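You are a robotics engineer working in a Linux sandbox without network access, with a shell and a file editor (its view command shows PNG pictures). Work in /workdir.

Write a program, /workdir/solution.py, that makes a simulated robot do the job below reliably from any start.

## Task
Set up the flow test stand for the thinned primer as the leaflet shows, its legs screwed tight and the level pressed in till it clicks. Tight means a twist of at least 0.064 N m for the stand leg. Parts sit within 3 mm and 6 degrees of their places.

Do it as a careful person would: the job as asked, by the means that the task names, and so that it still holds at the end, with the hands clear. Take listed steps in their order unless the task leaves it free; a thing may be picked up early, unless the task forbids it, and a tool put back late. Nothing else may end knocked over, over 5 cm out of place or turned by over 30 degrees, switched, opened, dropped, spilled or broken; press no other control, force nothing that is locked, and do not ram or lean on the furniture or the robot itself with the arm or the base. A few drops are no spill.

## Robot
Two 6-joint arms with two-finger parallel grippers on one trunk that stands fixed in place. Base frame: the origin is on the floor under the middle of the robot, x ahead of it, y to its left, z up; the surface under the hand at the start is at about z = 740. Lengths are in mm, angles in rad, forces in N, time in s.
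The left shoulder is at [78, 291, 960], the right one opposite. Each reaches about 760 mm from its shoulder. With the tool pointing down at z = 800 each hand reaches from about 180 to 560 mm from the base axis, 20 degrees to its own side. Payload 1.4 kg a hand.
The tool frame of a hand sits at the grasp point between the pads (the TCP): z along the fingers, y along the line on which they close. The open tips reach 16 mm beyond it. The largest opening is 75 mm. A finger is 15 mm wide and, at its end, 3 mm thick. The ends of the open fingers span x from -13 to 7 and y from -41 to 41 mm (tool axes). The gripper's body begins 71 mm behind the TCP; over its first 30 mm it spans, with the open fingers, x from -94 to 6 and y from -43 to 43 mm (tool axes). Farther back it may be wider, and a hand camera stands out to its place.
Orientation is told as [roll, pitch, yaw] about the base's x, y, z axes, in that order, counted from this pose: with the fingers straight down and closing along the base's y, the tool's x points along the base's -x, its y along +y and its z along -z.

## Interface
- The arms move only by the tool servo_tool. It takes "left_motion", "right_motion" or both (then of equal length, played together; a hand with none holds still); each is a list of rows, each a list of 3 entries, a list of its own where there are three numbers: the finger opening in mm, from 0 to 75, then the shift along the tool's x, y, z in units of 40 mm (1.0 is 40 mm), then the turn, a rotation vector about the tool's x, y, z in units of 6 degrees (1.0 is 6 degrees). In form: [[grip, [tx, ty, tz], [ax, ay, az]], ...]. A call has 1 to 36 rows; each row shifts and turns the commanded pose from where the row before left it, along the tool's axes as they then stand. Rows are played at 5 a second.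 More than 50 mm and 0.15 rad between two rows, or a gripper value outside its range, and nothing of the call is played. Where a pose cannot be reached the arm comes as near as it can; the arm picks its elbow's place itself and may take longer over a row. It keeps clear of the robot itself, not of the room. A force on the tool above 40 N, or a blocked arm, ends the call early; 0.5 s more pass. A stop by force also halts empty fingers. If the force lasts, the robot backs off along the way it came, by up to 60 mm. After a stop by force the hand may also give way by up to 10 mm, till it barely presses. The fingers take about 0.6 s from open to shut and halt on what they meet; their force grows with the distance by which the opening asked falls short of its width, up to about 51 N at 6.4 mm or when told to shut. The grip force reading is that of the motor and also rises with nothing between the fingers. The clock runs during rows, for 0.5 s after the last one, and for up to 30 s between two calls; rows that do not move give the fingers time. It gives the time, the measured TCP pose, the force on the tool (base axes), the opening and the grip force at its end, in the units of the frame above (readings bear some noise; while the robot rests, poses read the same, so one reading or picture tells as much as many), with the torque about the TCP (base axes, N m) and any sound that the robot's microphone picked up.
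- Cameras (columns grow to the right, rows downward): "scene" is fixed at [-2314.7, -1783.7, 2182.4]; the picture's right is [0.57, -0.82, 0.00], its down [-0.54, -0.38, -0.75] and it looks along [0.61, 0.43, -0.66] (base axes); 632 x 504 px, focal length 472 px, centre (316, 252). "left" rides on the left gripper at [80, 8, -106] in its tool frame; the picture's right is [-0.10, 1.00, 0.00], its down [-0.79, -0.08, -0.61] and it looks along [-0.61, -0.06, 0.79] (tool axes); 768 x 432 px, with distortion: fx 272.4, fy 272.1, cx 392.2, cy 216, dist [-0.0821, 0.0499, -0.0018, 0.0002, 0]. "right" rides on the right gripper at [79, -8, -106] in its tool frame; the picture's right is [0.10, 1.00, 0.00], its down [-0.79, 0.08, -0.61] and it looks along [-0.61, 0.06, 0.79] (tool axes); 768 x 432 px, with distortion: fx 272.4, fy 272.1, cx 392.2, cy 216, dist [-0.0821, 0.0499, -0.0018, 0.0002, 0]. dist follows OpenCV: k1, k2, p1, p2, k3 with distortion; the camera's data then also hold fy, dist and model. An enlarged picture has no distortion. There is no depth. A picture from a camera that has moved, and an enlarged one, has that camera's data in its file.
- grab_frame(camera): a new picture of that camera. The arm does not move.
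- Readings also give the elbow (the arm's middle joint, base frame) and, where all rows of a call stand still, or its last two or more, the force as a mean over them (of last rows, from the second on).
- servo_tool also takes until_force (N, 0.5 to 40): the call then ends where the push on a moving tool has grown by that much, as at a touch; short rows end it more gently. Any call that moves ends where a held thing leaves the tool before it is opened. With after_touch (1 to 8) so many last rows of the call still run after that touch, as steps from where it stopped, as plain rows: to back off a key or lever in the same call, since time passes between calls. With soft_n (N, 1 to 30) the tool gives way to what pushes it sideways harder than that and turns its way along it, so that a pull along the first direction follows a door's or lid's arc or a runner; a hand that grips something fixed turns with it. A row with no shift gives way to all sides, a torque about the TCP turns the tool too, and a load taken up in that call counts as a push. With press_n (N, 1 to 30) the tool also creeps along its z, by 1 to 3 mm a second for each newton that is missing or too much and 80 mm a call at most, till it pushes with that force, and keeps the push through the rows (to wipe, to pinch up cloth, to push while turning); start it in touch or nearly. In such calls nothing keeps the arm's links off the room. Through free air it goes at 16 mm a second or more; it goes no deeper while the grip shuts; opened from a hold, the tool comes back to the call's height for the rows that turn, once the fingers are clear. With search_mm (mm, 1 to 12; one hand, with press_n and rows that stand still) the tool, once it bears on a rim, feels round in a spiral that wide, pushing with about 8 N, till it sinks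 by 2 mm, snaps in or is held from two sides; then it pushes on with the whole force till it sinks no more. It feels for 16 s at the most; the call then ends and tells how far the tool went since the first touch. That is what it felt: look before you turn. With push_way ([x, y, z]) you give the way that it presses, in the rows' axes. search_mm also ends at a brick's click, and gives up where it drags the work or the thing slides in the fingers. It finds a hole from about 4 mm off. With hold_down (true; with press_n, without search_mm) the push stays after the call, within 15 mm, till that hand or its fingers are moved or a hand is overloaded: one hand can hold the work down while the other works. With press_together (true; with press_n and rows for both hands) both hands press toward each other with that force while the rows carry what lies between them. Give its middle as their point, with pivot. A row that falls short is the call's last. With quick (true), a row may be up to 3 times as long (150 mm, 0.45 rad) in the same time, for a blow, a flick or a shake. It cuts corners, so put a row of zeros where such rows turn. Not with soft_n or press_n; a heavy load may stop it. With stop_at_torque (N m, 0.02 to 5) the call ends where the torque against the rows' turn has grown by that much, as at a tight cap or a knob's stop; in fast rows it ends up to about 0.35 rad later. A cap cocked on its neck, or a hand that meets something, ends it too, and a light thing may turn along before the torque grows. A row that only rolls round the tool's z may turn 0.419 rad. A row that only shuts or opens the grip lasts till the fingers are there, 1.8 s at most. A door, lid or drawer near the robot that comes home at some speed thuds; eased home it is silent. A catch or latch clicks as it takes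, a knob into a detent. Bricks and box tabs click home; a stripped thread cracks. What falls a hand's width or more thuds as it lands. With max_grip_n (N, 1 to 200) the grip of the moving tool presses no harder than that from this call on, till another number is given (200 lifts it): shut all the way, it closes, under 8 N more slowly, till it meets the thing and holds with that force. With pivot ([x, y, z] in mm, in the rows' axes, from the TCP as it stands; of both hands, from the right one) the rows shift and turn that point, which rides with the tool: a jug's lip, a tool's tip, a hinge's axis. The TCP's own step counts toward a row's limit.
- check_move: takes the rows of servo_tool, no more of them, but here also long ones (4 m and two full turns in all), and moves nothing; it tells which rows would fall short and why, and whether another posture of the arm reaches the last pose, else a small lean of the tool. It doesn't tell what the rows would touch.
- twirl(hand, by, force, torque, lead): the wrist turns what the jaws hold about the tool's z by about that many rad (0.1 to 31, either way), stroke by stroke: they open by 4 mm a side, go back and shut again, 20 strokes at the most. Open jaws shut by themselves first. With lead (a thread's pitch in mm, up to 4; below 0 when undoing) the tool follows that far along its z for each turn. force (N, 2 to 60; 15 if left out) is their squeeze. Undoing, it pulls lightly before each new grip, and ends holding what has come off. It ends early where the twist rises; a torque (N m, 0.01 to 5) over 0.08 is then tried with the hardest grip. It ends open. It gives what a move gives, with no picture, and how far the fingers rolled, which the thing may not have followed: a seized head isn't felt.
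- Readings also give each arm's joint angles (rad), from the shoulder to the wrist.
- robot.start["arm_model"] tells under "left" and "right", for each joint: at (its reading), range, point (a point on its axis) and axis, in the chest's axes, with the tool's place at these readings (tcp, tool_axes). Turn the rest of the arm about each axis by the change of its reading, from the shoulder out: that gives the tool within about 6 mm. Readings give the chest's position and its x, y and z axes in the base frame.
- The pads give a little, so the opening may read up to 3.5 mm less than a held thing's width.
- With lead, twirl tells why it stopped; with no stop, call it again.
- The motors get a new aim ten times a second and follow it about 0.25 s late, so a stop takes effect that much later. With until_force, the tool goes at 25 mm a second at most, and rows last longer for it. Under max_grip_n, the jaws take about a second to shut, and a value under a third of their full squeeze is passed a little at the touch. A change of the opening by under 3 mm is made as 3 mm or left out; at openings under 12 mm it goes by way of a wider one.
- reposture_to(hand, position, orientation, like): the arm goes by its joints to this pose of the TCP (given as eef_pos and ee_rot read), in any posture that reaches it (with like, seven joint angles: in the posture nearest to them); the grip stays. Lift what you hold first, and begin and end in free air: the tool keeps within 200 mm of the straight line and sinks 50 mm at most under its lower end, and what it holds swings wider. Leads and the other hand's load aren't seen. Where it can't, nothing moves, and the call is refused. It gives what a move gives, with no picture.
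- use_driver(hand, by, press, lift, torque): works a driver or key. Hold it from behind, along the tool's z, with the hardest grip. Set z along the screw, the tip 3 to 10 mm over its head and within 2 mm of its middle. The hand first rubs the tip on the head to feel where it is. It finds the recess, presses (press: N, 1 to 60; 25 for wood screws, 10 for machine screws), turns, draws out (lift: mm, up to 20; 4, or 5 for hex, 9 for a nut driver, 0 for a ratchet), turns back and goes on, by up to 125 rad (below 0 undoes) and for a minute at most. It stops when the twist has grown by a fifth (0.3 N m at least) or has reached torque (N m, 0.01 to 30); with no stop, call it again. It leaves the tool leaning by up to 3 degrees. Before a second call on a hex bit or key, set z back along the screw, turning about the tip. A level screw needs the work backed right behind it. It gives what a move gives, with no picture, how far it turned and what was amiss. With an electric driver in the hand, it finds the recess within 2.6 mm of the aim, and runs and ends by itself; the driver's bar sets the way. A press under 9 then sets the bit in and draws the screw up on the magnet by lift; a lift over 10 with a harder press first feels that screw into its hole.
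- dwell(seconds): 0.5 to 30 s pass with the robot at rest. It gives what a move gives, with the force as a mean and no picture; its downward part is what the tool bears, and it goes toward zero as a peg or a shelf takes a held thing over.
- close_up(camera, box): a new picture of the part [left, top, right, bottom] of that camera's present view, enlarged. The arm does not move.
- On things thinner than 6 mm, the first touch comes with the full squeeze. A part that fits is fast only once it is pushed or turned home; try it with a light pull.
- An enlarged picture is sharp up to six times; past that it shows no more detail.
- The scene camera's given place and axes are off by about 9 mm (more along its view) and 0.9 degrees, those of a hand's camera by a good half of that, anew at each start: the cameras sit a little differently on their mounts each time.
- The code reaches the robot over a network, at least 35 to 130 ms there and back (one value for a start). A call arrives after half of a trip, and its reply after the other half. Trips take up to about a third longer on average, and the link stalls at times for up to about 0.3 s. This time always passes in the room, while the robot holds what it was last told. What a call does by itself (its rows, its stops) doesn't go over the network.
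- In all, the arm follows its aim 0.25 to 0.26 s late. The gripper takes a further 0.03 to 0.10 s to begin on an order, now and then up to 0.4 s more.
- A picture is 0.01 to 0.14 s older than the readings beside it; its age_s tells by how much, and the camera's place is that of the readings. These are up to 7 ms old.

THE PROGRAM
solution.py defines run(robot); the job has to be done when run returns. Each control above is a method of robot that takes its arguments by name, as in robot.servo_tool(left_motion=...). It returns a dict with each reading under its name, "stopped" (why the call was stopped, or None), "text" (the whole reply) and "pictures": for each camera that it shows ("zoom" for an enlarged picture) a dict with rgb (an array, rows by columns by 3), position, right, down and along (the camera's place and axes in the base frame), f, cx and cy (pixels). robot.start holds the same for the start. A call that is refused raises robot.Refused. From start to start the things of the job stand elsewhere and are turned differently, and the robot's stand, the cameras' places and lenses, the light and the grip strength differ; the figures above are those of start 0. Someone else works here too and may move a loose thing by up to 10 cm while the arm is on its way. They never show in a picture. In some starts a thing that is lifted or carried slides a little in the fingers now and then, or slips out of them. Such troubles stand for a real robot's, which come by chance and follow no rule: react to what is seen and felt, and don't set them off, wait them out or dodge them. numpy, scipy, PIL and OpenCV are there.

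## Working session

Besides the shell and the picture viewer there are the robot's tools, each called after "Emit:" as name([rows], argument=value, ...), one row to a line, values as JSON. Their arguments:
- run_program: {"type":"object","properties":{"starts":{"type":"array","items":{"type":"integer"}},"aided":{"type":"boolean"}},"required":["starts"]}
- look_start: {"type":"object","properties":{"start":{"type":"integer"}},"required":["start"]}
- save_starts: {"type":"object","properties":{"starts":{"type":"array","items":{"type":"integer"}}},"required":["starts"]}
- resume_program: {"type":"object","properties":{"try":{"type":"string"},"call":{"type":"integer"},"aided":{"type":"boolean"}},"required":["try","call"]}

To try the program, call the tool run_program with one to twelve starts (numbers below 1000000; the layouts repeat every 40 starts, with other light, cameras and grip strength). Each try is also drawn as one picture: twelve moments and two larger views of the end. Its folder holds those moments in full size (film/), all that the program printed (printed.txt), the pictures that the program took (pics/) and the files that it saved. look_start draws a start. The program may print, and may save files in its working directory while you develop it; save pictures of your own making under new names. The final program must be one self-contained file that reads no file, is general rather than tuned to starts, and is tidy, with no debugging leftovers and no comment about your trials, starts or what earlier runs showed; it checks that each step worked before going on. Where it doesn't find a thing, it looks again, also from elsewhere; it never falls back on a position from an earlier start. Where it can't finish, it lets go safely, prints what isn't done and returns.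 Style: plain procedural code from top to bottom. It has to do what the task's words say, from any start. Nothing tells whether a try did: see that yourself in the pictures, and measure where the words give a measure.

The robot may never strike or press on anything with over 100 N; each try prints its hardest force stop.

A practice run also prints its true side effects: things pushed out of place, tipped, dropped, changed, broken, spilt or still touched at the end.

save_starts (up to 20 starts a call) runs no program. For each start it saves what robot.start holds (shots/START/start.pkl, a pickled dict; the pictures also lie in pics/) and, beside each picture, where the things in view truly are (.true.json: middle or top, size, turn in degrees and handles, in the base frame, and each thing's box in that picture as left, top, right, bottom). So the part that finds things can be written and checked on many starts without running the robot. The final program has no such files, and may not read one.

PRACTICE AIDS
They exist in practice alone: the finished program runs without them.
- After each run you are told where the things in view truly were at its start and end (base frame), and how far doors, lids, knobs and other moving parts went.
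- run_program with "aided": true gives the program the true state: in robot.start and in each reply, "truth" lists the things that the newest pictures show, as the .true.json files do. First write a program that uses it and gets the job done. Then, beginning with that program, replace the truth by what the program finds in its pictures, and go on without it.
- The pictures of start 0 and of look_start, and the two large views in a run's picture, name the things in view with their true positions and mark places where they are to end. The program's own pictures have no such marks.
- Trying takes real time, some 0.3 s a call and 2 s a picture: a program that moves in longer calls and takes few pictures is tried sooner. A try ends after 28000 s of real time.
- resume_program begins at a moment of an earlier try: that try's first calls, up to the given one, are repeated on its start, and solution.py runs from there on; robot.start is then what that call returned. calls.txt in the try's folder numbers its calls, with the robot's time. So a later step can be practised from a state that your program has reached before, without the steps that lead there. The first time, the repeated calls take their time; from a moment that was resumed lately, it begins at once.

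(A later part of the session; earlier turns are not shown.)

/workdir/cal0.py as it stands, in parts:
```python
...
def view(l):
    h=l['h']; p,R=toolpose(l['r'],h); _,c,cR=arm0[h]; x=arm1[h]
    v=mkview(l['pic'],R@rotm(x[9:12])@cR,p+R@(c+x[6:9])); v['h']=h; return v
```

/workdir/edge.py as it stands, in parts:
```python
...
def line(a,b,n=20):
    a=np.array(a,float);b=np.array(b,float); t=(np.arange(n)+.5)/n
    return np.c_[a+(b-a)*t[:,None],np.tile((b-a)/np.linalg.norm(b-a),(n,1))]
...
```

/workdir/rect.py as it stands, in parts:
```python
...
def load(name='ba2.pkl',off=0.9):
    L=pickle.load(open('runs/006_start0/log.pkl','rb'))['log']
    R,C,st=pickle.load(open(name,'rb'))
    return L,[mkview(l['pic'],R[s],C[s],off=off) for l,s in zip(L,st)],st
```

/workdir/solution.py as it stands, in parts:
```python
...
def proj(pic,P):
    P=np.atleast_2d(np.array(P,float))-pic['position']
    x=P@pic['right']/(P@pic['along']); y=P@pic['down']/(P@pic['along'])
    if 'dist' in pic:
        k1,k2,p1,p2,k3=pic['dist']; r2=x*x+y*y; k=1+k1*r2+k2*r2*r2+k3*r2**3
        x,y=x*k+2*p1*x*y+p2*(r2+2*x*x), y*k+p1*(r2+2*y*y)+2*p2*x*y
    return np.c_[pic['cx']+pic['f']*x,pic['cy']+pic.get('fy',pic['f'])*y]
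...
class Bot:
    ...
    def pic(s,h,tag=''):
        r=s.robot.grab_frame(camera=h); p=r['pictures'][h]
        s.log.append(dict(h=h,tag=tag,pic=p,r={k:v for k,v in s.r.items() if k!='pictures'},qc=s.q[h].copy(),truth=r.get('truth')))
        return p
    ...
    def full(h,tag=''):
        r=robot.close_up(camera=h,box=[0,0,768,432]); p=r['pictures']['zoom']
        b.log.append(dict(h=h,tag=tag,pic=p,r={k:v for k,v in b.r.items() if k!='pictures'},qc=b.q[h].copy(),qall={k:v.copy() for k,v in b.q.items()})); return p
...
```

View /workdir/v/a.png

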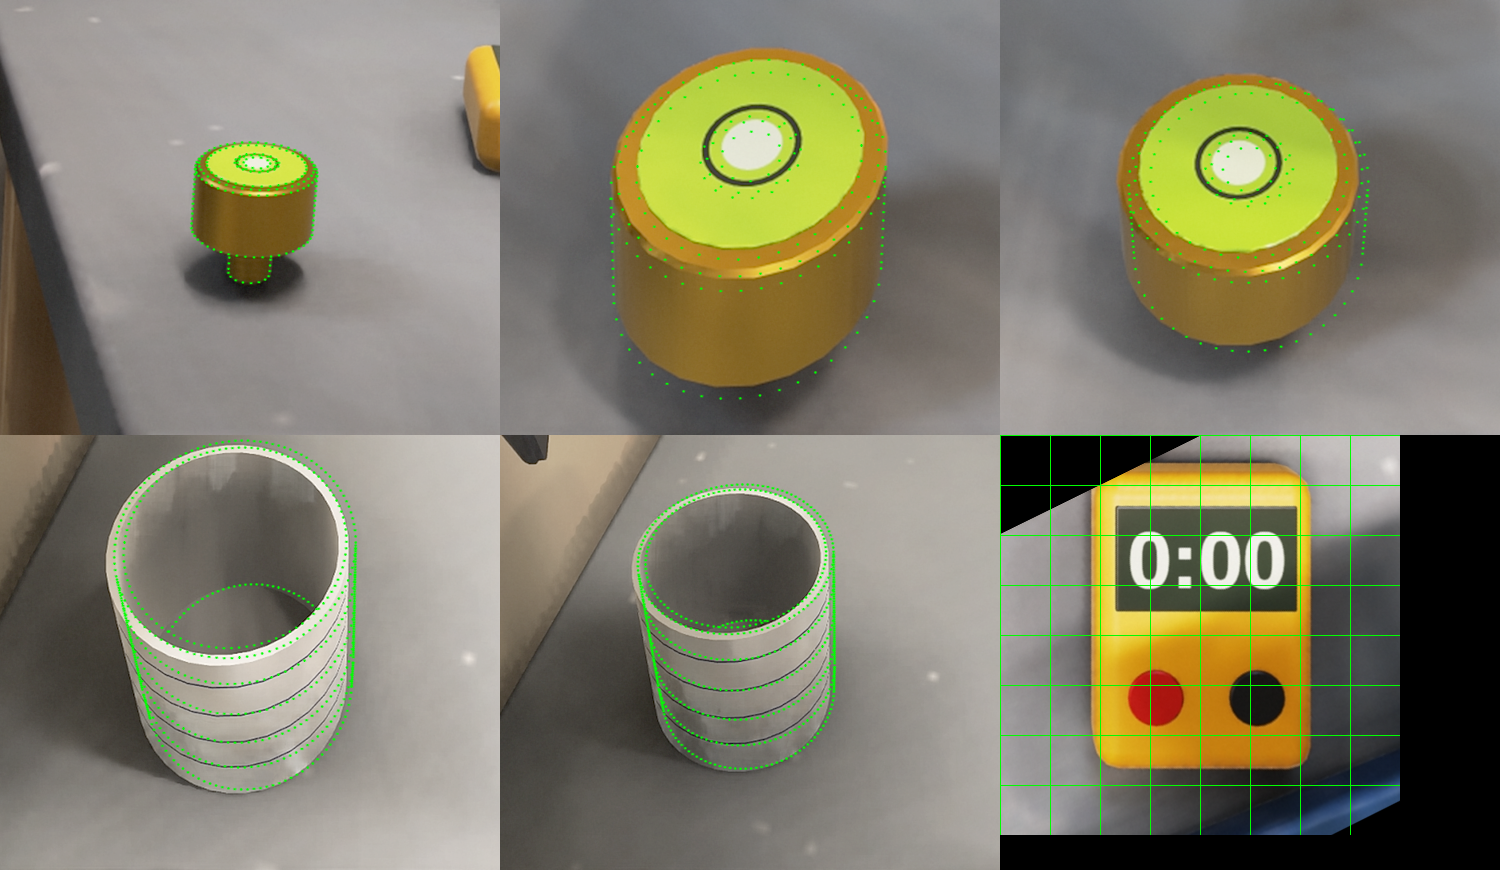

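```bash
mkdir -p /workdir/src; cd /workdir/src; cat > 10_geometry.py <<'E'
"""Sets up the flow test stand as its leaflet shows.

The hand cameras find everything by fitting drawings of the parts to the edges
in their pictures. The same fits show where the hands truly are, so each look
also corrects the arms' readings. Lengths are in mm, angles in rad. Poses are
4 x 4 frames in the bench frame: its origin lies on the bench top under the
beaker's seat, with x away from the robot, y to the left and z up.
"""
import cv2
import numpy as np
from numpy.linalg import inv, norm
from scipy.spatial import ConvexHull
from scipy.spatial.transform import Rotation

X, Y, Z = np.eye(3)
HANDS = ("left", "right")
DICE = np.random.default_rng(0)


# ---------------------------------------------------------------- frames

def shift(x=0.0, y=0.0, z=0.0):
    place = np.stack(np.broadcast_arrays(x, y, z), -1)
    T = np.tile(np.eye(4), place.shape[:-1] + (1, 1))
    T[..., :3, 3] = place
    return T


def spin(axis, angle):
    """Frames turned about the x (0), y (1) or z (2) axis."""
    T = np.tile(np.eye(4), np.shape(angle) + (1, 1))
    i, j = (axis + 1) % 3, (axis + 2) % 3
    T[..., i, i] = T[..., j, j] = np.cos(angle)
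    T[..., j, i] = np.sin(angle)
    T[..., i, j] = -np.sin(angle)
    return T


def motion(step, about=np.zeros(3)):
    """The frame that turns by the vector step[3:] about a point and shifts by step[:3]."""
    T = np.eye(4)
    T[:3, :3] = cv2.Rodrigues(np.array(step[3:], float))[0]
    T[:3, 3] = about + step[:3] - T[:3, :3] @ about
    return T


def step_between(A, B):
    """The shift and turn that take frame A to frame B."""
    turn = Rotation.from_matrix(B[:3, :3] @ A[:3, :3].T).as_rotvec()
    return np.r_[B[:3, 3] - A[:3, 3], turn]


def carry(T, points):
    return np.atleast_2d(points) @ np.swapaxes(T[..., :3, :3], -1, -2) + T[..., None, :3, 3]


def spread(place, turn):
    """Covariance of a step, from its deviations in mm and rad."""
    return np.diag(np.r_[np.ones(3) * place, np.ones(3) * turn] ** 2 + 1e-12)


def tilt(T):
    return np.arccos(np.clip(T[..., 2, 2], -1, 1))


# ---------------------------------------------------------------- solids

def turned(profile, x=0.0, y=0.0, drawn=True):
    """A solid of revolution from its (radius, height) profile."""
    profile = np.array(profile, float)
    r = profile[:, 0].max()
    return dict(profile=profile, at=np.array([x, y, 0.0]), drawn=drawn,
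                low=np.array([x - r, y - r, profile[:, 1].min()]),
                high=np.array([x + r, y + r, profile[:, 1].max()]))


def disc(r, z, x=0.0, y=0.0):
    return turned([(r, z), (0, z)], x, y)


def rod(r, z0, z1, x=0.0, y=0.0):
    return turned([(0, z0), (r, z0), (r, z1), (0, z1)], x, y, drawn=False)


def hull(corners, lines=(), bore=0.0):
    """A convex solid, drawn by the given lines, with a round hole through its middle."""
    corners = np.array(corners, float)
    planes = np.unique(ConvexHull(corners).equations.round(6), axis=0)
    return dict(corners=corners, planes=planes, lines=np.array(lines, float), bore=bore,
                drawn=len(lines) > 0, low=corners.min(0), high=corners.max(0))


def block(x0, x1, y0, y1, z0, z1, drawn=True, bore=0.0):
    corners = np.array([(x, y, z) for x in (x0, x1) for y in (y0, y1) for z in (z0, z1)])
    lines = [corners[[i, i | bit]] for i in range(8) for bit in (1, 2, 4) if not i & bit]
    if z1 - z0 < 0.5:
        lines = [line for line in lines if line[:, 2].min() == z1]
    return hull(corners, lines if drawn else (), bore)


def along(a, b, pace):
    """Points and directions along a line."""
    length = norm(b - a)
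    n = max(1, round(length / pace))
    return np.c_[a + np.outer((np.arange(n) + 0.5) / n, b - a), np.tile((b - a) / length, (n, 1))]


def outline(solid, eye, pace):
    """Points and directions along a solid's edges and its contour for that eye."""
    if "planes" in solid:
        return [along(a, b, pace) for a, b in solid["lines"]]
    at, profile = solid["at"], solid["profile"]
    e = eye - at
    curves = []
    for r, z in np.unique(profile[profile[:, 0] > 0], axis=0):
        a = np.linspace(0, 2 * np.pi, max(8, round(2 * np.pi * r / pace)), endpoint=False)
        c, s = np.cos(a), np.sin(a)
        curves.append(np.stack([at[0] + r * c, at[1] + r * s, z + 0 * a, -s, c, 0 * a], 1))
    for (r0, z0), (r1, z1) in zip(profile, profile[1:]):
        if z1 - z0 > 2:
            c = (r0 + (r1 - r0) / (z1 - z0) * (e[2] - z0)) / (np.hypot(e[0], e[1]) + 1e-9)
            for side in (1, -1) if abs(c) < 1 else ():
                a = np.arctan2(e[1], e[0]) + side * np.arccos(c)
                out = np.array([np.cos(a), np.sin(a), 0])
                curves.append(along(at + r0 * out + z0 * Z, at + r1 * out + z1 * Z, pace))
    return curves


def hides(solid, eye, points):
    """Which of the points the solid hides from the eye."""
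    ray = eye - points
    near = 0.3 / norm(ray, axis=1)
    with np.errstate(all="ignore"):
        if "planes" in solid:
            planes = solid["planes"]
            slope = ray @ planes[:, :3].T + 1e-12
            t = -(points @ planes[:, :3].T + planes[:, 3] + 0.03) / slope
            t0 = np.maximum(np.where(slope < 0, t, 0).max(1), 0.1 * near)
            t1 = np.minimum(np.where(slope > 0, t, 1).min(1), 1)
            middle = (solid["low"] + solid["high"]) / 2
            wide = [norm((points - middle + ray * t[:, None])[:, :2], axis=1) for t in (t0, t1)]
            return (t0 < t1) & (np.maximum(*wide) > solid["bore"] + 0.05)
        p = points - solid["at"]
        hit = np.zeros(len(p), bool)
        for (r0, z0), (r1, z1) in zip(solid["profile"], solid["profile"][1:]):
            if z0 == z1:
                t = (z0 - p[:, 2]) / ray[:, 2]
                r = np.hypot(p[:, 0] + t * ray[:, 0], p[:, 1] + t * ray[:, 1])
                hit |= (t > near) & (t < 1) & ((r - r0) * (r - r1) < 0)
                continue
            k = (r1 - r0) / (z1 - z0)
            r, rise = r0 + k * (p[:, 2] - z0), k * ray[:, 2]
            a = ray[:, 0] ** 2 + ray[:, 1] ** 2 - rise ** 2
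            b = p[:, 0] * ray[:, 0] + p[:, 1] * ray[:, 1] - r * rise
            root = np.sqrt(b * b - a * (p[:, 0] ** 2 + p[:, 1] ** 2 - r * r))
            for t in ((root - b) / a, (-root - b) / a):
                z = p[:, 2] + t * ray[:, 2]
                hit |= (t > near) & (t < 1) & ((z - z0) * (z - z1) < 0)
        return hit


def distance(solid, points):
    """How far the points lie outside the solid; negative within."""
    if "planes" in solid:
        outside = (points @ solid["planes"][:, :3].T + solid["planes"][:, 3]).max(1)
        if solid["bore"]:
            middle = (solid["low"] + solid["high"]) / 2
            outside = np.maximum(outside, solid["bore"] - norm((points - middle)[:, :2], axis=1))
        return outside
    r, z = norm((points - solid["at"])[:, :2], axis=1), points[:, 2]
    least, within = np.full(len(r), np.inf), np.zeros(len(r), bool)
    for (r0, z0), (r1, z1) in zip(solid["profile"], solid["profile"][1:]):
        dr, dz = r1 - r0, z1 - z0
        t = np.clip(((r - r0) * dr + (z - z0) * dz) / (dr * dr + dz * dz), 0, 1)
        least = np.minimum(least, np.hypot(r - r0 - t * dr, z - z0 - t * dz))
        if dz:
            within ^= ((z0 > z) != (z1 > z)) & (r0 + dr * (z - z0) / dz > r)
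    return np.where(within, -least, least)


def skin(solids, pace):
    """Points spread over the solids' surfaces."""
    points = []
    for solid in solids:
        if "planes" in solid:
            for a, b, c in solid["corners"][ConvexHull(solid["corners"]).simplices]:
                n = int(max(norm(b - a), norm(c - a), norm(c - b)) / pace * 2) + 1
                points += [a + (b - a) * i / n + (c - a) * j / n
                           for i in range(n + 1) for j in range(n + 1 - i)]
            continue
        for a, b in zip(solid["profile"], solid["profile"][1:]):
            for r, z in np.linspace(a, b, int(norm(b - a) / pace) + 2):
                turn = np.linspace(0, 2 * np.pi, int(2 * np.pi * r / pace) + 1, endpoint=False)
                points += list(solid["at"] + np.c_[r * np.cos(turn), r * np.sin(turn), z + 0 * turn])
    points = np.array(points)
    points = points[np.argsort(-norm(points - points.mean(0), axis=1))]
    kept = points[np.unique(np.floor(points / pace), axis=0, return_index=True)[1]]
    return np.vstack([kept, points[ConvexHull(points).vertices]])


def pieces(things):
    """Each solid of the things with the frame that leads into it."""
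    for thing in things:
        back = inv(thing["T"])
        for solid in thing["solids"]:
            yield solid, back


def hidden(things, eye, points):
    """Which of the points any of the things hides from the eye."""
    gone = np.zeros(len(points), bool)
    ray = points - eye
    ray /= norm(ray, axis=1)[:, None]
    for thing in things:
        back = inv(thing["T"])
        own_eye, own_points, own_ray = carry(back, eye)[0], carry(back, points), ray @ back[:3, :3].T
        for solid in thing["solids"]:
            middle, size = (solid["low"] + solid["high"]) / 2 - own_eye, solid["high"] - solid["low"]
            near = np.flatnonzero((middle @ middle - (own_ray @ middle) ** 2 < size @ size / 4) & ~gone)
            if len(near):
                gone[near] = hides(solid, own_eye, own_points[near])
    return gone


def clearance(points, things, radius=0.0, enough=25.0):
    """For each set of points (sets x points x 3) their least distance from the things."""
    least = np.full(len(points), float(enough))
    sets = np.repeat(np.arange(len(points)), points.shape[1])
    radius = np.broadcast_to(radius, points.shape[:2]).ravel()
    for thing in things:
        own = carry(inv(thing["T"]), points.reshape(-1, 3))
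        margin = (radius + enough)[:, None]
        low = np.min([solid["low"] for solid in thing["solids"]], 0)
        high = np.max([solid["high"] for solid in thing["solids"]], 0)
        close = np.flatnonzero(((own > low - margin) & (own < high + margin)).all(1))
        own, margin = own[close], margin[close]
        for solid in thing["solids"] if len(close) else ():
            near = ((own > solid["low"] - margin) & (own < solid["high"] + margin)).all(1)
            if near.any():
                np.minimum.at(least, sets[close[near]], distance(solid, own[near]) - radius[close[near]])
    return least
E
cat > 20_drawings.py <<'E'


# ---------------------------------------------------------------- drawings of the bench and the parts

PLATE_TOP, TRAY_TOP = 12.0, 6.0
STUDS = [(54.0, 0.0), (-22.82, 48.94), (-22.82, -48.94)]
SOCKET = (-48.0, 0.0)
BRACKETS = (5.1, -105.1)


def board(x0, x1, y0, y1, low, top, screw_inset, screw_top):
    """A board that is screwed to the bench at its corners."""
    return [block(x0, x1, y0, y1, low, top)] + [
        disc(3.3, screw_top, x, y)
        for x in (x0 + screw_inset[0], x1 - screw_inset[0])
        for y in (y0 + screw_inset[1], y1 - screw_inset[1])]


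def holder(x, half, top, bore):
    return [block(x - half, x + half, -240 - half, -240 + half, TRAY_TOP, top, bore=bore),
            disc(bore, top, x, -240)]


BASE_PLATE = (
    board(-64.6, 79.5, -144.5, 79.5, 1.5, 11.1, (10.55, 11.5), 13.15)
    + [turned([(31.8, 12), (31.8, 19), (29, 19), (27, 17.15), (27, 12)])]
    + [turned([(3, 12), (3, 22.7), (2, 24.2), (0, 24.2)], x, y) for x, y in STUDS]
    + [block(-28.73, 39.02, y, y + 2.7, 12, 19.9) for y in (-131.02, -81.98)]
    + [block(x, x + 2.7, y, y + 11, 12, 19.9) for x in (-28.73, 36.32) for y in (-128.32, -92.98)])
LEG_TRAY = board(-185, 80, 110, 270, 1, 5.9, (8, 8), 7.15)
HOLDER_STRIP = (board(-185, 80, -285, -195, 1, 5.9, (8, 8), 7.15)
                + holder(30, 32.7, 58, 25.7) + holder(-70, 29, 20, 22) + holder(-150, 17.7, 18, 4.6))
GUN_TRAY = board(-190, 115, -625, -420, 1, 5.9, (8, 8), 7.15)
BENCH_TOP = (-238, 445, -420, 440)
ROOM = [block(-238, 445, -1500, 440, -60, 0, False),
        block(-900, 500, 440, 500, -60, 900, False),
        block(445, 500, -1500, 440, -60, 900, False),
        block(-180, 105, -615, -432, 0, 62, False),
        block(-180, 350, -1200, -630, 0, 280, False),
        block(125, 350, -1000, -510, 0, 280, False)]

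LEG = [turned([(0, 0), (8, 0), (8, 13), (8, 80.8), (9, 80.8), (9, 110), (4, 110), (4, 122.5), (2.5, 124), (0, 124)])]
BEAKER = [turned([(0, 0), (26, 0), (26, 12), (26, 24), (26, 36), (26, 48), (26, 60), (24, 60), (24, 2), (0, 2)])]
CUP = [turned([(0, 0), (5.2, 0), (5.2, 6.5), (25, 22), (25, 50), (29, 50), (29, 66), (22.9, 66), (21.8, 65),
               (21.8, 23), (0, 9)])]
SIEVE = [turned([(0, 0), (19.9, 0), (21.7, 12), (29, 12), (29, 28), (26.9, 28), (18.4, 1.2), (0, 1.2)])]
LEVEL = [turned([(0, 0), (3.85, 0), (3.85, 8.5), (11, 8.5), (11, 19.9), (10.4, 20.6), (9, 21), (4, 21),
                 (2.4, 21), (0, 21)])]
RING = ([turned([(25.7, 0), (68, 0), (68, 8), (25.7, 8), (25.7, 0)]),
         turned([(10.8, 8), (10.8, 10.7), (4.5, 10.7), (0, 10.7)], *SOCKET)]
        + [disc(4.6, 8, x, y) for x, y in STUDS])
WATCH = [hull([(sx * (30 - a), sy * (22 - b), 8.5 + sz * (8.5 - c))
               for sx in (1, -1) for sy in (1, -1) for sz in (1, -1)
               for a, b, c in ((0, 3, 3), (3, 0, 3), (3, 3, 0))]),
         block(1.5, 22.5, -18, 18, 17, 17.4), disc(5.5, 18, -16, 10), disc(5.5, 18, -16, -10)]

FINGER_EDGE = np.array([
    (5.95, 24.93, -54.45), (5.88, 19.88, -41.94), (5.88, 13.09, -25.98), (5.54, 7.39, -11.23),
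    (5.66, 4.87, 3.02), (5.8, 2.66, 14.56), (4.93, 0.17, 15.37), (-3.1, 0, 14.99), (-8.05, 0, 11.1),
    (-17.46, 0, 0.95), (-30.97, 0.89, -14.03), (-44.06, 1.75, -29.46)])
FINGER_CUTS = [(16, -6, 2.9), (0, -19.5, 5.6), (-11, -29.5, 7.6), (-38, -58, 18.5), (-55, -96, 26), (-70, -96, 26)]
FINGER = [hull([(x, y, z) for z, back, thick in pair for x in (back, 6) for y in (0, thick)])
          for pair in zip(FINGER_CUTS, FINGER_CUTS[1:])]
FINGER_EDGES = hull(FINGER[0]["corners"], list(zip(FINGER_EDGE, FINGER_EDGE[1:])))
PALM = [block(-96, 7, -44, 44, -87, -59, False), block(-96, -44, -22, 22, -108, -87, False),
        rod(31, -200, -87, -44)]
CAMERA = [block(-20, 75, -13, 13, -128, -116, False), block(68, 106, -24, 24, -141, -103, False)]
E
cat > 30_arms.py <<'E'


# ---------------------------------------------------------------- the arms, as read and as they truly stand

SHOULDERS = {"left": np.array([60.0, 300, 960]), "right": np.array([60.0, -300, 960])}
FLANGE = shift(166.3, 0, -44) @ spin(1, np.pi / 2)
JOINT_LOW = np.array([-2.5, -1.535, 0.035, -1.535, -1.535, -2.059])
JOINT_HIGH = np.array([2.5, 2.059, 3.054, 1.535, 1.535, 2.059])
JOINT_AXES = (2, 1, 1, 1, 2, 0)
FRICTION = np.array([0.004, 0.013, 0.013, 0.004, 0.005, 0.006])
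TOOL_DOWN = np.diag([-1.0, 1, -1, 1])

# What may be wrong in one arm's readings: joint zeros, sag, play, its base and its hand.
ARM_ERRORS = np.r_[[0.04] * 6, [0.01] * 6, [0.003] * 6, [1.0] * 3, [0.7] * 3, [0.004] * 3]
ERRORS = np.r_[300, 300, 6, 0.002, 0.002, 0.5, ARM_ERRORS, ARM_ERRORS]

STATE = {}
ARMS = {}
THINGS = {}


def links(hand, q):
    """The frames of the six joints and of the tool, in the robot's base frame."""
    q = np.asarray(q)
    offsets = (SHOULDERS[hand], (20, 0, 0), (264, 0, 0), (245, 0, 60), (74, 0, 0), (0, 0, 0))
    frames, T = [], np.eye(4)
    for j, (offset, axis) in enumerate(zip(offsets, JOINT_AXES)):
        T = T @ shift(*offset) @ spin(axis, q[..., j] - (np.pi / 2 if j == 1 else 0))
        frames.append(T)
    return frames + [T @ FLANGE]


def joints(hand, T):
    """The joint angles for tool frames in the base frame, and their room to the nearest limit."""
    T = T @ inv(FLANGE)
    wrist = T[..., :3, 3] - SHOULDERS[hand]
    swing = np.arctan2(wrist[..., 1], wrist[..., 0])
    M = spin(2, -swing) @ T
    dip = np.arctan2(-M[..., 2, 0], M[..., 0, 0])
    dip = (dip + np.pi / 2) % (2 * np.pi) - np.pi / 2
    out = np.hypot(wrist[..., 0], wrist[..., 1]) - 20 - 74 * np.cos(dip)
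    down = -wrist[..., 2] - 74 * np.sin(dip)
    upper, fore, crank = 264, np.hypot(245, 60), np.arctan2(60, 245)
    stretch = (out ** 2 + down ** 2 - upper ** 2 - fore ** 2) / (2 * upper * fore)
    bend = np.arccos(np.clip(stretch, -1, 1))
    lift = np.arctan2(down, out) - np.arctan2(fore * np.sin(bend), upper + fore * np.cos(bend))
    q = np.stack([swing, lift + np.pi / 2, bend + crank, dip - lift - bend - crank,
                  np.arcsin(np.clip(M[..., 1, 0], -1, 1)), np.arctan2(-M[..., 1, 2], M[..., 1, 1])], -1)
    room = np.minimum(q - JOINT_LOW, JOINT_HIGH - q).min(-1)
    return q, np.minimum(room, 2 * (0.97 - stretch))


def arm_errors(hand):
    return slice(6, 33) if hand == "left" else slice(33, 60)


def levers(hand, q):
    """How much the arm's weight loads each joint."""
    frames = links(hand, q)
    mass = frames[6][..., :3, :] @ np.array([-44, 0, -110, 1])
    return np.stack([np.cross(mass - T[..., :3, 3], -Z / 400)[..., None, :] @ T[..., :3, axis, None]
                     for T, axis in zip(frames, JOINT_AXES)], -1)[..., 0, 0, :]


def mounts(hand):
    """Where the arm's base stands in the bench frame, and the hand on its flange."""
    errors = STATE["errors"]
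    own = errors[arm_errors(hand)]
    return STATE["base"] @ shift(*own[18:21]), motion(own[21:27])


def misread(hand, q, push):
    own = STATE["errors"][arm_errors(hand)]
    return own[:6] + own[6:12] * levers(hand, q) + own[12:18] * push


def true_links(hand, q, push=0.0):
    """The frames of the joints and the tool in the bench frame, for joint angles as read."""
    base, mount = mounts(hand)
    frames = [base @ T for T in links(hand, q + misread(hand, q, push))]
    return frames[:6] + [frames[6] @ mount]


def true_joints(hand, T):
    """The joint angles, as they will be read, that bring the tool to frames in the bench frame."""
    base, mount = mounts(hand)
    q, room = joints(hand, inv(base) @ T @ inv(mount))
    q = q - misread(hand, q, 0.0)
    return q, np.minimum(room, np.minimum(q - JOINT_LOW, JOINT_HIGH - q).min(-1))


def pushing(hand):
    """Which way each motor leans against its joint's friction."""
    return np.clip((ARMS[hand]["aim"] - ARMS[hand]["q"]) / FRICTION, -1, 1)


def tool(hand):
    """Where the tool is now: by the corrected readings and the last look from near this posture."""
    arm = ARMS[hand]
    T = true_links(hand, arm["q"], pushing(hand))[6]
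    q, miss = arm["miss"]
    return motion(miss * np.exp(-4 * np.sum((arm["q"] - q) ** 2)), T[:3, 3]) @ T


def sensitivity(hand, q, push):
    """The tool's frame, and how it moves with each of the errors."""
    frames = true_links(hand, q, push)
    T = frames[6]
    tip = T[:3, 3]
    axes = np.array([F[:3, axis] for F, axis in zip(frames, JOINT_AXES)])
    by_joint = np.c_[np.cross(axes, tip - np.array([F[:3, 3] for F in frames[:6]])), axes].T
    J = np.zeros((6, len(ERRORS)))
    J[:, :6] = np.eye(6)
    J[:3, 3:6] = np.cross(np.eye(3), tip).T
    J[:, arm_errors(hand)] = np.c_[by_joint, by_joint * levers(hand, q), by_joint * push,
                                   np.r_[STATE["base"][:3, :3], np.zeros((3, 3))], np.kron(np.eye(2), T[:3, :3])]
    return T, J


def calibrate():
    """Fits the robot's place and the errors of its readings to all sightings of the hands."""
    for _ in range(2):
        known = np.diag(ERRORS ** -2.0)
        pull = -known @ STATE["errors"]
        for hand, q, push, seen, doubt in STATE["sightings"]:
            T, J = sensitivity(hand, q, push)
            miss, weight = step_between(T, seen), inv(doubt + spread(0.4, 0.003))
            weight /= 1 + (miss @ weight @ miss / 40 if len(STATE["sightings"]) > 8 else 0)
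            known += J.T @ weight @ J
            pull += J.T @ weight @ miss
        STATE["doubt"] = inv(known)
        step = STATE["doubt"] @ pull
        STATE["errors"] += step
        STATE["base"] = motion(step[:6]) @ STATE["base"]


def tool_doubt(hand):
    """The covariance of the tool's pose as the corrected readings give it."""
    J = sensitivity(hand, ARMS[hand]["q"], pushing(hand))[1]
    return J @ STATE["doubt"] @ J.T + spread(0.8, 0.005)


def gripper(T, gap):
    """The hand with its fingers that far open, as things."""
    return [dict(solids=PALM + CAMERA, T=T)] + [
        dict(solids=FINGER, T=T @ np.diag([1, side, 1, 1]) @ shift(0, gap / 2, 0)) for side in (1, -1)]


def forearm(hand):
    """An arm's links and its hand, as things."""
    frames = true_links(hand, ARMS[hand]["q"])
    return [dict(solids=[block(-45, 310, -42, 42, -42, 42, False)], T=frames[1]),
            dict(solids=[block(-45, 285, -40, 40, -42, 98, False)], T=frames[2]),
            dict(solids=[block(-40, 110, -38, 38, -40, 105, False)], T=frames[3])
            ] + gripper(frames[6], ARMS[hand]["gap"])


def other(hand):
    return HANDS[1 - HANDS.index(hand)]
E
cat > 40_driving.py <<'E'


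# ---------------------------------------------------------------- driving the arms

class Trouble(Exception):
    """A step did not go as it should."""


def read(reply):
    STATE["reply"] = reply
    for hand, arm in ARMS.items():
        T = shift(*reply[hand + "_eef_pos"])
        T[:3, :3] = Rotation.from_euler("xyz", reply[hand + "_ee_rot"]).as_matrix()
        arm["read"] = T @ TOOL_DOWN
        arm["q"] = joints(hand, arm["read"])[0]
        arm["gap"] = reply[hand + "_finger_gap"]
    return reply


def wake(robot):
    STATE.clear()
    THINGS.clear()
    STATE.update(robot=robot, errors=np.zeros(len(ERRORS)), doubt=np.diag(ERRORS ** 2), sightings=[],
                 base=shift(0, 0, -740))
    for hand in HANDS:
        ARMS[hand] = dict(grip=75.0, miss=(np.zeros(6), np.zeros(6)), holds=None)
    read(robot.start)
    for arm in ARMS.values():
        arm["aim"] = arm["q"].copy()


def paced(hand, path, speed):
    """Aims along a path of joint angles, one for each row, easing in and out."""
    path = np.vstack([ARMS[hand]["aim"], path])
    fine = np.vstack([np.linspace(a, b, 12, endpoint=False) for a, b in zip(path, path[1:])] + [path[-1]])
    T = links(hand, fine)[6]
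    turn = Rotation.from_matrix(T[1:, :3, :3] @ np.swapaxes(T[:-1, :3, :3], 1, 2)).magnitude()
    effort = np.max([norm(np.diff(T[:, :3, 3], axis=0), axis=1), 270 * turn,
                     200 * np.abs(np.diff(fine, axis=0)).max(1)], 0)
    covered = np.r_[0, np.cumsum(effort + 1e-9)]
    n = int(covered[-1] / speed) + (3 if covered[-1] > speed / 3 else 1)
    stride = np.minimum(np.minimum(np.arange(n) + 1, n - np.arange(n)), 3)
    marks = np.cumsum(stride) / stride.sum() * covered[-1]
    return np.array([np.interp(marks, covered, column) for column in fine.T]).T


def play(aims, **options):
    """Plays lists of aims (joint angles) for one or both hands; tells if all rows ran."""
    count = max(len(a) for a in aims.values())
    for first in range(0, count, 36):
        rows = {}
        for hand, q in aims.items():
            q = np.asarray(q)[np.minimum(np.arange(first, min(first + 36, count)), len(q) - 1)]
            T = links(hand, np.vstack([ARMS[hand]["aim"], q]))[6]
            steps = inv(T[:-1]) @ T[1:]
            turns = Rotation.from_matrix(steps[:, :3, :3]).as_rotvec(degrees=True)
            rows[hand + "_motion"] = [[float(ARMS[hand]["grip"]), (step[:3, 3] / 40).tolist(), (turn / 6).tolist()]
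                                      for step, turn in zip(steps, turns)]
            ARMS[hand]["aim"] = q[-1].copy()
        reply = read(STATE["robot"].servo_tool(**rows, **options))
        STATE["heard"] = STATE.get("heard", "") + reply["text"]
        if reply["stopped"]:
            for hand in aims:
                ARMS[hand]["aim"] = ARMS[hand]["q"].copy()
            return False
    return True


def drive(hand, path, speed=30.0, **options):
    aims = paced(hand, path, speed)
    return play({hand: np.vstack([aims, aims[-1]])}, **options)


def set_grip(hand, gap, rows=1, **options):
    ARMS[hand]["grip"] = float(np.clip(gap, 0, 75))
    return play({hand: [ARMS[hand]["aim"]] * rows}, **options)
E
cat > 50_seeing.py <<'E'


# ---------------------------------------------------------------- pictures, and fitting drawings to their edges

FULL_VIEW = (0, 0, 768, 432)


def snap(hand, box=FULL_VIEW):
    """A picture of a part of the hand camera's view."""
    shot = STATE["robot"].close_up(camera=hand, box=[int(round(side)) for side in box])["pictures"]["zoom"]
    return develop(hand, shot)


def develop(hand, shot):
    arm = ARMS[hand]
    if "lens" not in arm:
        T = shift(*shot["position"])
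        T[:3, :3] = Rotation.from_matrix(np.c_[shot["right"], shot["down"], shot["along"]]).as_matrix()
        arm["lens"] = inv(arm["read"]) @ T
    tones = cv2.GaussianBlur(np.sqrt(shot["rgb"].astype(np.float32) + 4), (0, 0), 0.8)
    grain = np.median(norm(tones[::3, 2::3] - tones[::3, :-2:3][:, :tones[0, 2::3].shape[0]], axis=2)) / 2
    T = tool(hand)
    return dict(hand=hand, rgb=shot["rgb"], tones=tones, faint=0.1 + 1.5 * grain, f=shot["f"],
                middle=np.array([shot["cx"], shot["cy"]]) - 0.5, size=np.array(tones.shape[1::-1]),
                cam=T @ arm["lens"], gap=arm["gap"], others=forearm(other(hand)))


def project(pic, points):
    """Pixels and depths of points."""
    own = (points - pic["cam"][:3, 3]) @ pic["cam"][:3, :3]
    return own[..., :2] / np.maximum(own[..., 2:], 1e-3) * pic["f"] + pic["middle"], own[..., 2]


def framed(pic, points, border=3):
    pixels, depth = project(pic, points)
    return (depth > 15) & (pixels > border).all(-1) & (pixels < pic["size"] - 1 - border).all(-1)


def in_the_way(pic):
    """The parts of the robot that may hide things in this picture."""
    hand = gripper(pic["cam"] @ inv(ARMS[pic["hand"]]["lens"]), pic["gap"] - 0.8)
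    hand[0]["solids"] = PALM
    for finger in hand[1:]:
        finger["T"] = finger["T"] @ shift(0.4, 0, 0.4) @ np.diag([1.03, 1.12, 1, 1])
    return hand + pic["others"]


def edges(things, pic, blockers, stride=4.0):
    """Points and directions of the things' edges that the picture shows."""
    eye, found = pic["cam"][:3, 3], [np.zeros((0, 6))]
    for thing in things:
        own_eye = carry(inv(thing["T"]), eye)[0]
        curves = []
        for solid in thing["solids"]:
            if solid["drawn"]:
                away = norm((solid["low"] + solid["high"]) / 2 - own_eye)
                curves += outline(solid, own_eye, max(0.8, stride * away / pic["f"]))
        if curves:
            E = np.vstack(curves)
            found.append(np.c_[carry(thing["T"], E[:, :3]), E[:, 3:] @ thing["T"][:3, :3].T])
    E = np.vstack(found)
    E = E[framed(pic, E[:, :3])]
    return E[~hidden(blockers, eye, E[:, :3])]


def crossings(pic, pixels, normals, reach):
    """Offsets and strengths of the four best edges that cross each normal."""
    offsets = np.arange(-reach - 1, reach + 1.01, 0.5)
    sideways = normals[:, None, ::-1] * [1.5, -1.5]
    grid = pixels[:, None] + offsets[:, None] * normals[:, None]
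    a, b, c = (cv2.remap(pic["tones"], (grid + side * sideways).astype(np.float32), None, cv2.INTER_LINEAR,
                         borderMode=cv2.BORDER_REPLICATE) for side in (-1, 0, 1))
    mean, slant = (a + b + c) / 3, (c - a)[:, 2:-2] / 3
    rise = mean[:, 2:] - mean[:, :-2]
    rise = np.sqrt(np.einsum("ijk,ijk->ij", rise, rise))
    peaks = (rise[:, 1:-1] > rise[:, :-2]) & (rise[:, 1:-1] >= rise[:, 2:])
    peaks = peaks * (rise[:, 1:-1] - 1.2 * np.sqrt(np.einsum("ijk,ijk->ij", slant, slant)))
    best, row = np.argsort(-peaks, axis=1)[:, :4], np.arange(len(pixels))[:, None]
    a, b, c = (rise[row, best + i] for i in range(3))
    strength = np.clip(peaks[row, best] / pic["faint"] - 0.5, 0, None)
    return (offsets[best + 2] + np.clip(0.25 * (a - c) / np.minimum(a - 2 * b + c, -1e-6), -0.3, 0.3),
            strength / (strength + 1))


def measure(pic, E, about, doubt):
    """How edge points move in the picture with a step, and where edges truly lie; in units of tolerance."""
    pixels, depth = project(pic, E[:, :3])
    ahead = project(pic, E[:, :3] + 0.1 * E[:, 3:])[0] - pixels
    normals = ahead[:, ::-1] * [1, -1] / (norm(ahead, axis=1)[:, None] + 1e-9)
    scale = (pic["f"] / depth)[:, None]
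    push = np.c_[normals, -np.sum(normals * (pixels - pic["middle"]), 1) / pic["f"]] @ pic["cam"][:3, :3].T * scale
    J = np.c_[push, np.cross(E[:, :3] - about, push)]
    wander = np.sqrt(np.percentile(np.einsum("ij,jk,ik->i", J, doubt, J), 80))
    offsets, strength = crossings(pic, pixels, normals, round(np.clip(2.5 * wander + 2, 3, 36)))
    tolerance = np.hypot(0.6, 0.13 * scale)
    return J / tolerance, offsets / tolerance, strength


def best_step(J, offsets, strength, expected, prior, doubt, tries):
    """The step that lays most edge points on edges, sought from many beginnings."""
    def match(steps, width, rows=slice(None)):
        miss = (offsets[rows] - (steps @ J[rows].T)[..., None]).astype(np.float32) / np.float32(width)
        return strength[rows] / (1 + miss * miss) ** 2

    known = inv(prior)
    wander = np.sqrt(np.mean(np.einsum("ij,jk,ik->i", J, doubt, J)))
    steps = np.zeros((1, 6))
    if tries > 1:
        few = DICE.permutation(len(J))[:200]
        steps = DICE.normal(size=(60 * tries, 6)) @ np.linalg.cholesky(doubt).T * DICE.uniform(0.3, 1.4, (60 * tries, 1))
        merit = match(steps, 1.5 + 0.2 * wander, few).max(2).sum(1)
        steps = np.vstack([np.zeros(6), steps[np.argsort(-merit)[:tries]]])
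    squares = (J[:, :, None] * J[:, None]).reshape(-1, 36)
    worth = 0.25 / max(1.0, len(J) / 500) ** 0.5
    for width in np.geomspace(2 + 0.25 * wander, 1.5, 7):
        weights = match(steps, width) ** 2
        target = (weights * offsets).sum(2) / (weights.sum(2) + 1e-12)
        weight = np.sqrt(weights.max(2)) * worth * (1.5 / width) ** 2
        sure = (weight @ squares).reshape(-1, 6, 6)
        steps = np.linalg.solve(sure + known, ((weight * target) @ J + known @ expected)[..., None])[..., 0]
    fits = match(steps, 1.5).max(2)
    i = np.argmax(worth * fits.sum(1) - 0.5 * np.einsum("ij,jk,ik->i", steps - expected, known, steps - expected))
    return steps[i], sure[i], fits[i].mean()


def fit(things, pics, prior, about, blockers, rounds=3, tries=12, stride=4.0):
    """The motion that lays the things' edges on the pictures' edges, its information, the fit's quality and size."""
    total, sure, quality, count = np.eye(4), np.zeros((6, 6)), 0.0, 0
    doubt = prior
    for turn in range(rounds):
        moved = [dict(thing, T=total @ thing["T"]) for thing in things]
        pivot = carry(total, about)[0]
        found = [(pic, edges(moved, pic, blockers(pic, moved), stride)) for pic in pics]
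        found = [measure(pic, E, pivot, doubt) for pic, E in found if len(E)]
        count = sum(len(f[0]) for f in found)
        if count < 15:
            return total, np.zeros((6, 6)), 0.0, count
        expected = step_between(total @ shift(*about), shift(*about))
        step, sure, quality = best_step(*(np.vstack(f) for f in zip(*found)), expected, prior, doubt,
                                        tries if turn < rounds - 1 else 1)
        total = motion(step, pivot) @ total
        doubt = inv(sure / 30 + 4 * inv(doubt))
    return total, sure, quality, count


def scenery(*but):
    return [thing for name, thing in THINGS.items() if name not in but]


def find_lens(hand, pics):
    """Finds the camera's true place on the hand from the fingers' outline."""
    arm = ARMS[hand]
    for prior in (spread(5, 0.006), spread(1, 0.004)):
        pics = [dict(pic, cam=arm["lens"]) for pic in pics]
        fingers = [dict(finger, solids=[FINGER_EDGES]) for finger in gripper(np.eye(4), pics[0]["gap"])[1:]]
        T, _, quality, _ = fit(fingers, pics, prior, arm["lens"][:3, 3], lambda pic, moved: [], 4, 30, 3.0)
        arm["lens"] = inv(T) @ arm["lens"]
    return quality


def locate(pics, rounds=3, tries=8):
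    """Finds where the pictures of one hand were taken from, by the fixed things that they show."""
    hand = pics[0]["hand"]
    arm, T = ARMS[hand], tool(hand)
    for pic in pics:
        pic["cam"] = T @ arm["lens"]
    marks = [thing for thing in THINGS.values() if thing.get("fixed")]
    rest = [thing for thing in THINGS.values() if not thing.get("fixed")]
    fixed, sure, quality, count = fit(marks, pics, tool_doubt(hand), T[:3, 3],
                                      lambda pic, moved: moved + rest + in_the_way(pic), rounds, tries, 5.0)
    if quality < 0.25 or count < 60:
        return 0.0
    seen = inv(fixed) @ T
    for pic in pics:
        pic["cam"] = seen @ arm["lens"]
    STATE["sightings"].append((hand, arm["q"], pushing(hand), seen, inv(sure + inv(spread(30, 0.2)))))
    calibrate()
    arm["miss"] = arm["q"], step_between(true_links(hand, arm["q"], pushing(hand))[6], seen)
    return quality
E
cat > ../build.py <<'E'
import glob,sys
# build.py [main file]  -> solution.py ; lib.py holds the library alone
lib=''.join(open(f).read() for f in sorted(glob.glob('/workdir/src/[1-8]*.py')))
open('/workdir/lib.py','w').write(lib)
extra=''.join(open(f).read() for f in sys.argv[1:])
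open('/workdir/solution.py','w').write(lib+extra)
E
cd ..; python3 build.py; python3 - <<'E'
import pickle,numpy as np,time
import lib; from lib import *
np.set_printoptions(precision=3,suppress=True)
class R: start=pickle.load(open('shots/0/start.pkl','rb'))
wake(R)
for h in HANDS: print(ARMS[h]['q'],R.start[h+'_joint angles'],np.abs(links(h,ARMS[h]['q'])[6]-ARMS[h]['read']).max(), true_joints(h,tool(h)))
print(len(skin(FINGER,5)),len(skin(PALM+CAMERA,12)))
E
```

```text
[-0.458  0.129  1.583  1.427  0.007 -0.455] [0.457, 0.129, 0.0, 1.585, 1.426, 1.578, 0.456] 1.1368683772161603e-13 (array([-0.458,  0.129,  1.583,  1.427,  0.007, -0.455]), np.float64(0.10811382598451558))
[0.586 0.345 1.487 1.302 0.008 0.581] [0.586, 0.346, 0.0, 1.485, 1.304, 1.564, 0.581] 5.684341886080802e-14 (array([0.586, 0.345, 1.487, 1.302, 0.008, 0.581]), np.float64(0.2333423198012221))
790 532
```

```bash
cd /workdir; cat > src/60_finding.py <<'E'


# ---------------------------------------------------------------- finding the bench and the things on it

def tint(pic, hue, width, vivid):
    """Where the picture has that hue (degrees) and at least that saturation."""
    if "hsv" not in pic:
        rgb = cv2.GaussianBlur(pic["rgb"].astype(np.float32) / 255, (0, 0), 0.8)
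        pic["hsv"] = cv2.cvtColor(rgb, cv2.COLOR_RGB2HSV)
    h, s, v = np.moveaxis(pic["hsv"], 2, 0)
    return ((np.abs((h - hue + 180) % 360 - 180) < width) & (s > vivid) & (s * v > 0.07)).astype(np.float32)


def lookup(pic, image, points, outside=0.0):
    """The image's values where the points appear."""
    pixels, depth = project(pic, points)
    pixels[depth < 15] = -9
    return cv2.remap(image, pixels.astype(np.float32), None, cv2.INTER_LINEAR, borderValue=outside)


def find_bench(pics):
    """Puts the bench frame roughly in place by the blue plate and the brown boards beside it."""
    x, y = np.meshgrid(np.arange(-100, 1200, 8.0), np.arange(-900, 900, 8.0), indexing="ij")
    ground = carry(STATE["base"], np.stack([x, y, 748 + 0 * x], -1))
    blue, brown = (np.mean([lookup(pic, tint(pic, *colour), ground) for pic in pics], 0)
                   for colour in ((212, 25, 0.3), (25, 20, 0.3)))
    u, v = np.meshgrid(*[np.arange(-344, 345, 8.0)] * 2, indexing="ij")

    def stamp(solids, turn):
        own = carry(spin(2, -turn), np.stack([u, v, 5 + 0 * u], -1)).reshape(-1, 3)
        d = np.min([distance(dict(s, planes=s["planes"][s["planes"][:, 2] == 0]), own) for s in solids], 0)
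        return np.select([d < 0, d < 25], [1, -0.5]).reshape(u.shape).astype(np.float32)

    best = (0, None)
    for turn in np.radians(np.arange(-90, 91, 4)):
        merit = (cv2.filter2D(blue, -1, stamp(BASE_PLATE[:1], turn))
                 + 0.3 * cv2.filter2D(brown, -1, stamp([LEG_TRAY[0], HOLDER_STRIP[0]], turn)))
        i = np.unravel_index(merit.argmax(), merit.shape)
        if merit[i] > best[0]:
            best = merit[i], shift(x[i], y[i], 740) @ spin(2, turn)
    if best[0] < 120:
        return False
    STATE["base"] = inv(best[1])
    STATE["errors"][:] = 0
    STATE["doubt"] = np.diag(np.r_[12, 12, 4, 0.002, 0.002, 0.04, ERRORS[6:]] ** 2)
    STATE["sightings"].clear()
    for name, solids in (("plate", BASE_PLATE), ("leg tray", LEG_TRAY), ("holders", HOLDER_STRIP),
                         ("gun tray", GUN_TRAY), ("room", ROOM)):
        THINGS[name] = dict(solids=solids, T=np.eye(4), fixed=True)
    return True


def hand_pose(x, y, z, pitch, yaw):
    """A tool frame with the fingers leaning forward by pitch, toward the heading yaw."""
    return shift(x, y, z) @ spin(2, yaw) @ spin(1, -pitch) @ TOOL_DOWN
E
cat > t_survey.py <<'E'


import pickle, time
np.set_printoptions(precision=2, suppress=True, linewidth=200)
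LOG = []
_develop = develop
def develop(hand, shot):
    LOG.append(dict(hand=hand, shot=shot, reply={k: v for k, v in STATE["reply"].items() if k not in ("pictures", "text")},
                    aims={h: ARMS[h]["aim"].copy() for h in HANDS}))
    return _develop(hand, shot)

def run(robot):
    wake(robot)
    views = [(375, 120, 1060, 0.35, -0.15), (280, 130, 990, 0.0, -0.1), (330, 290, 980, 0.15, -0.25), (470, 190, 1030, 0.45, -0.45), (440, 300, 1040, 0.5, 0.0)]
    for i, (x, y, z, pitch, yaw) in enumerate(views):
        aims = {}
        for hand, side in zip(HANDS, (1, -1)):
            q, room = joints(hand, hand_pose(x, side * y, z, pitch, side * yaw))
            assert room > 0.02, (i, room)
            aims[hand] = paced(hand, [q], 35)
            aims[hand] = np.vstack([aims[hand], q, q])
        ok = play(aims)
        if not ok: print(STATE["reply"]["text"])
        if i == 0:
            for hand in HANDS: snap(hand, (160, 130, 620, 388))
            for hand in HANDS: ARMS[hand]["grip"] = 0.0
            play({hand: [ARMS[hand]["aim"]] * 3 for hand in HANDS})
        for hand in HANDS: snap(hand)
    pickle.dump(dict(start={k: v for k, v in robot.start.items() if k != "pictures"}, log=LOG), open("log.pkl", "wb"))
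E
python3 build.py t_survey.py; python3 -c "
from lib import *
for x,y,z,p,w in [(375, 120, 1060, 0.35, -0.15), (280, 130, 990, 0.0, -0.1), (330, 290, 980, 0.15, -0.25), (470, 190, 1030, 0.45, -0.45), (440, 300, 1040, 0.5, 0.0)]: print(joints('left',hand_pose(x,y,z,p,w)))"
```

```text
(array([-0.5354064 ,  0.25829532,  1.20406938,  1.35305707,  0.12926726,
       -0.36410702]), np.float64(0.18194293130655947))
(array([-5.84158875e-01,  1.68122640e-01,  1.60310132e+00,  1.37036870e+00,
       -2.85014543e-17, -4.84158875e-01]), np.float64(0.16463130281234473))
(array([-0.05069052,  0.02030773,  1.78961516,  1.18459618, -0.02959195,
        0.19712929]), np.float64(0.35040381921361785))
(array([-0.24654761,  0.37093168,  1.20096905,  1.12780151, -0.08799906,
        0.18367462]), np.float64(0.4071984850566641))
(array([ 0.        ,  0.1378253 ,  1.47164937,  1.03211799,  0.        ,
       -0.        ]), np.float64(0.5028820148371222))
```

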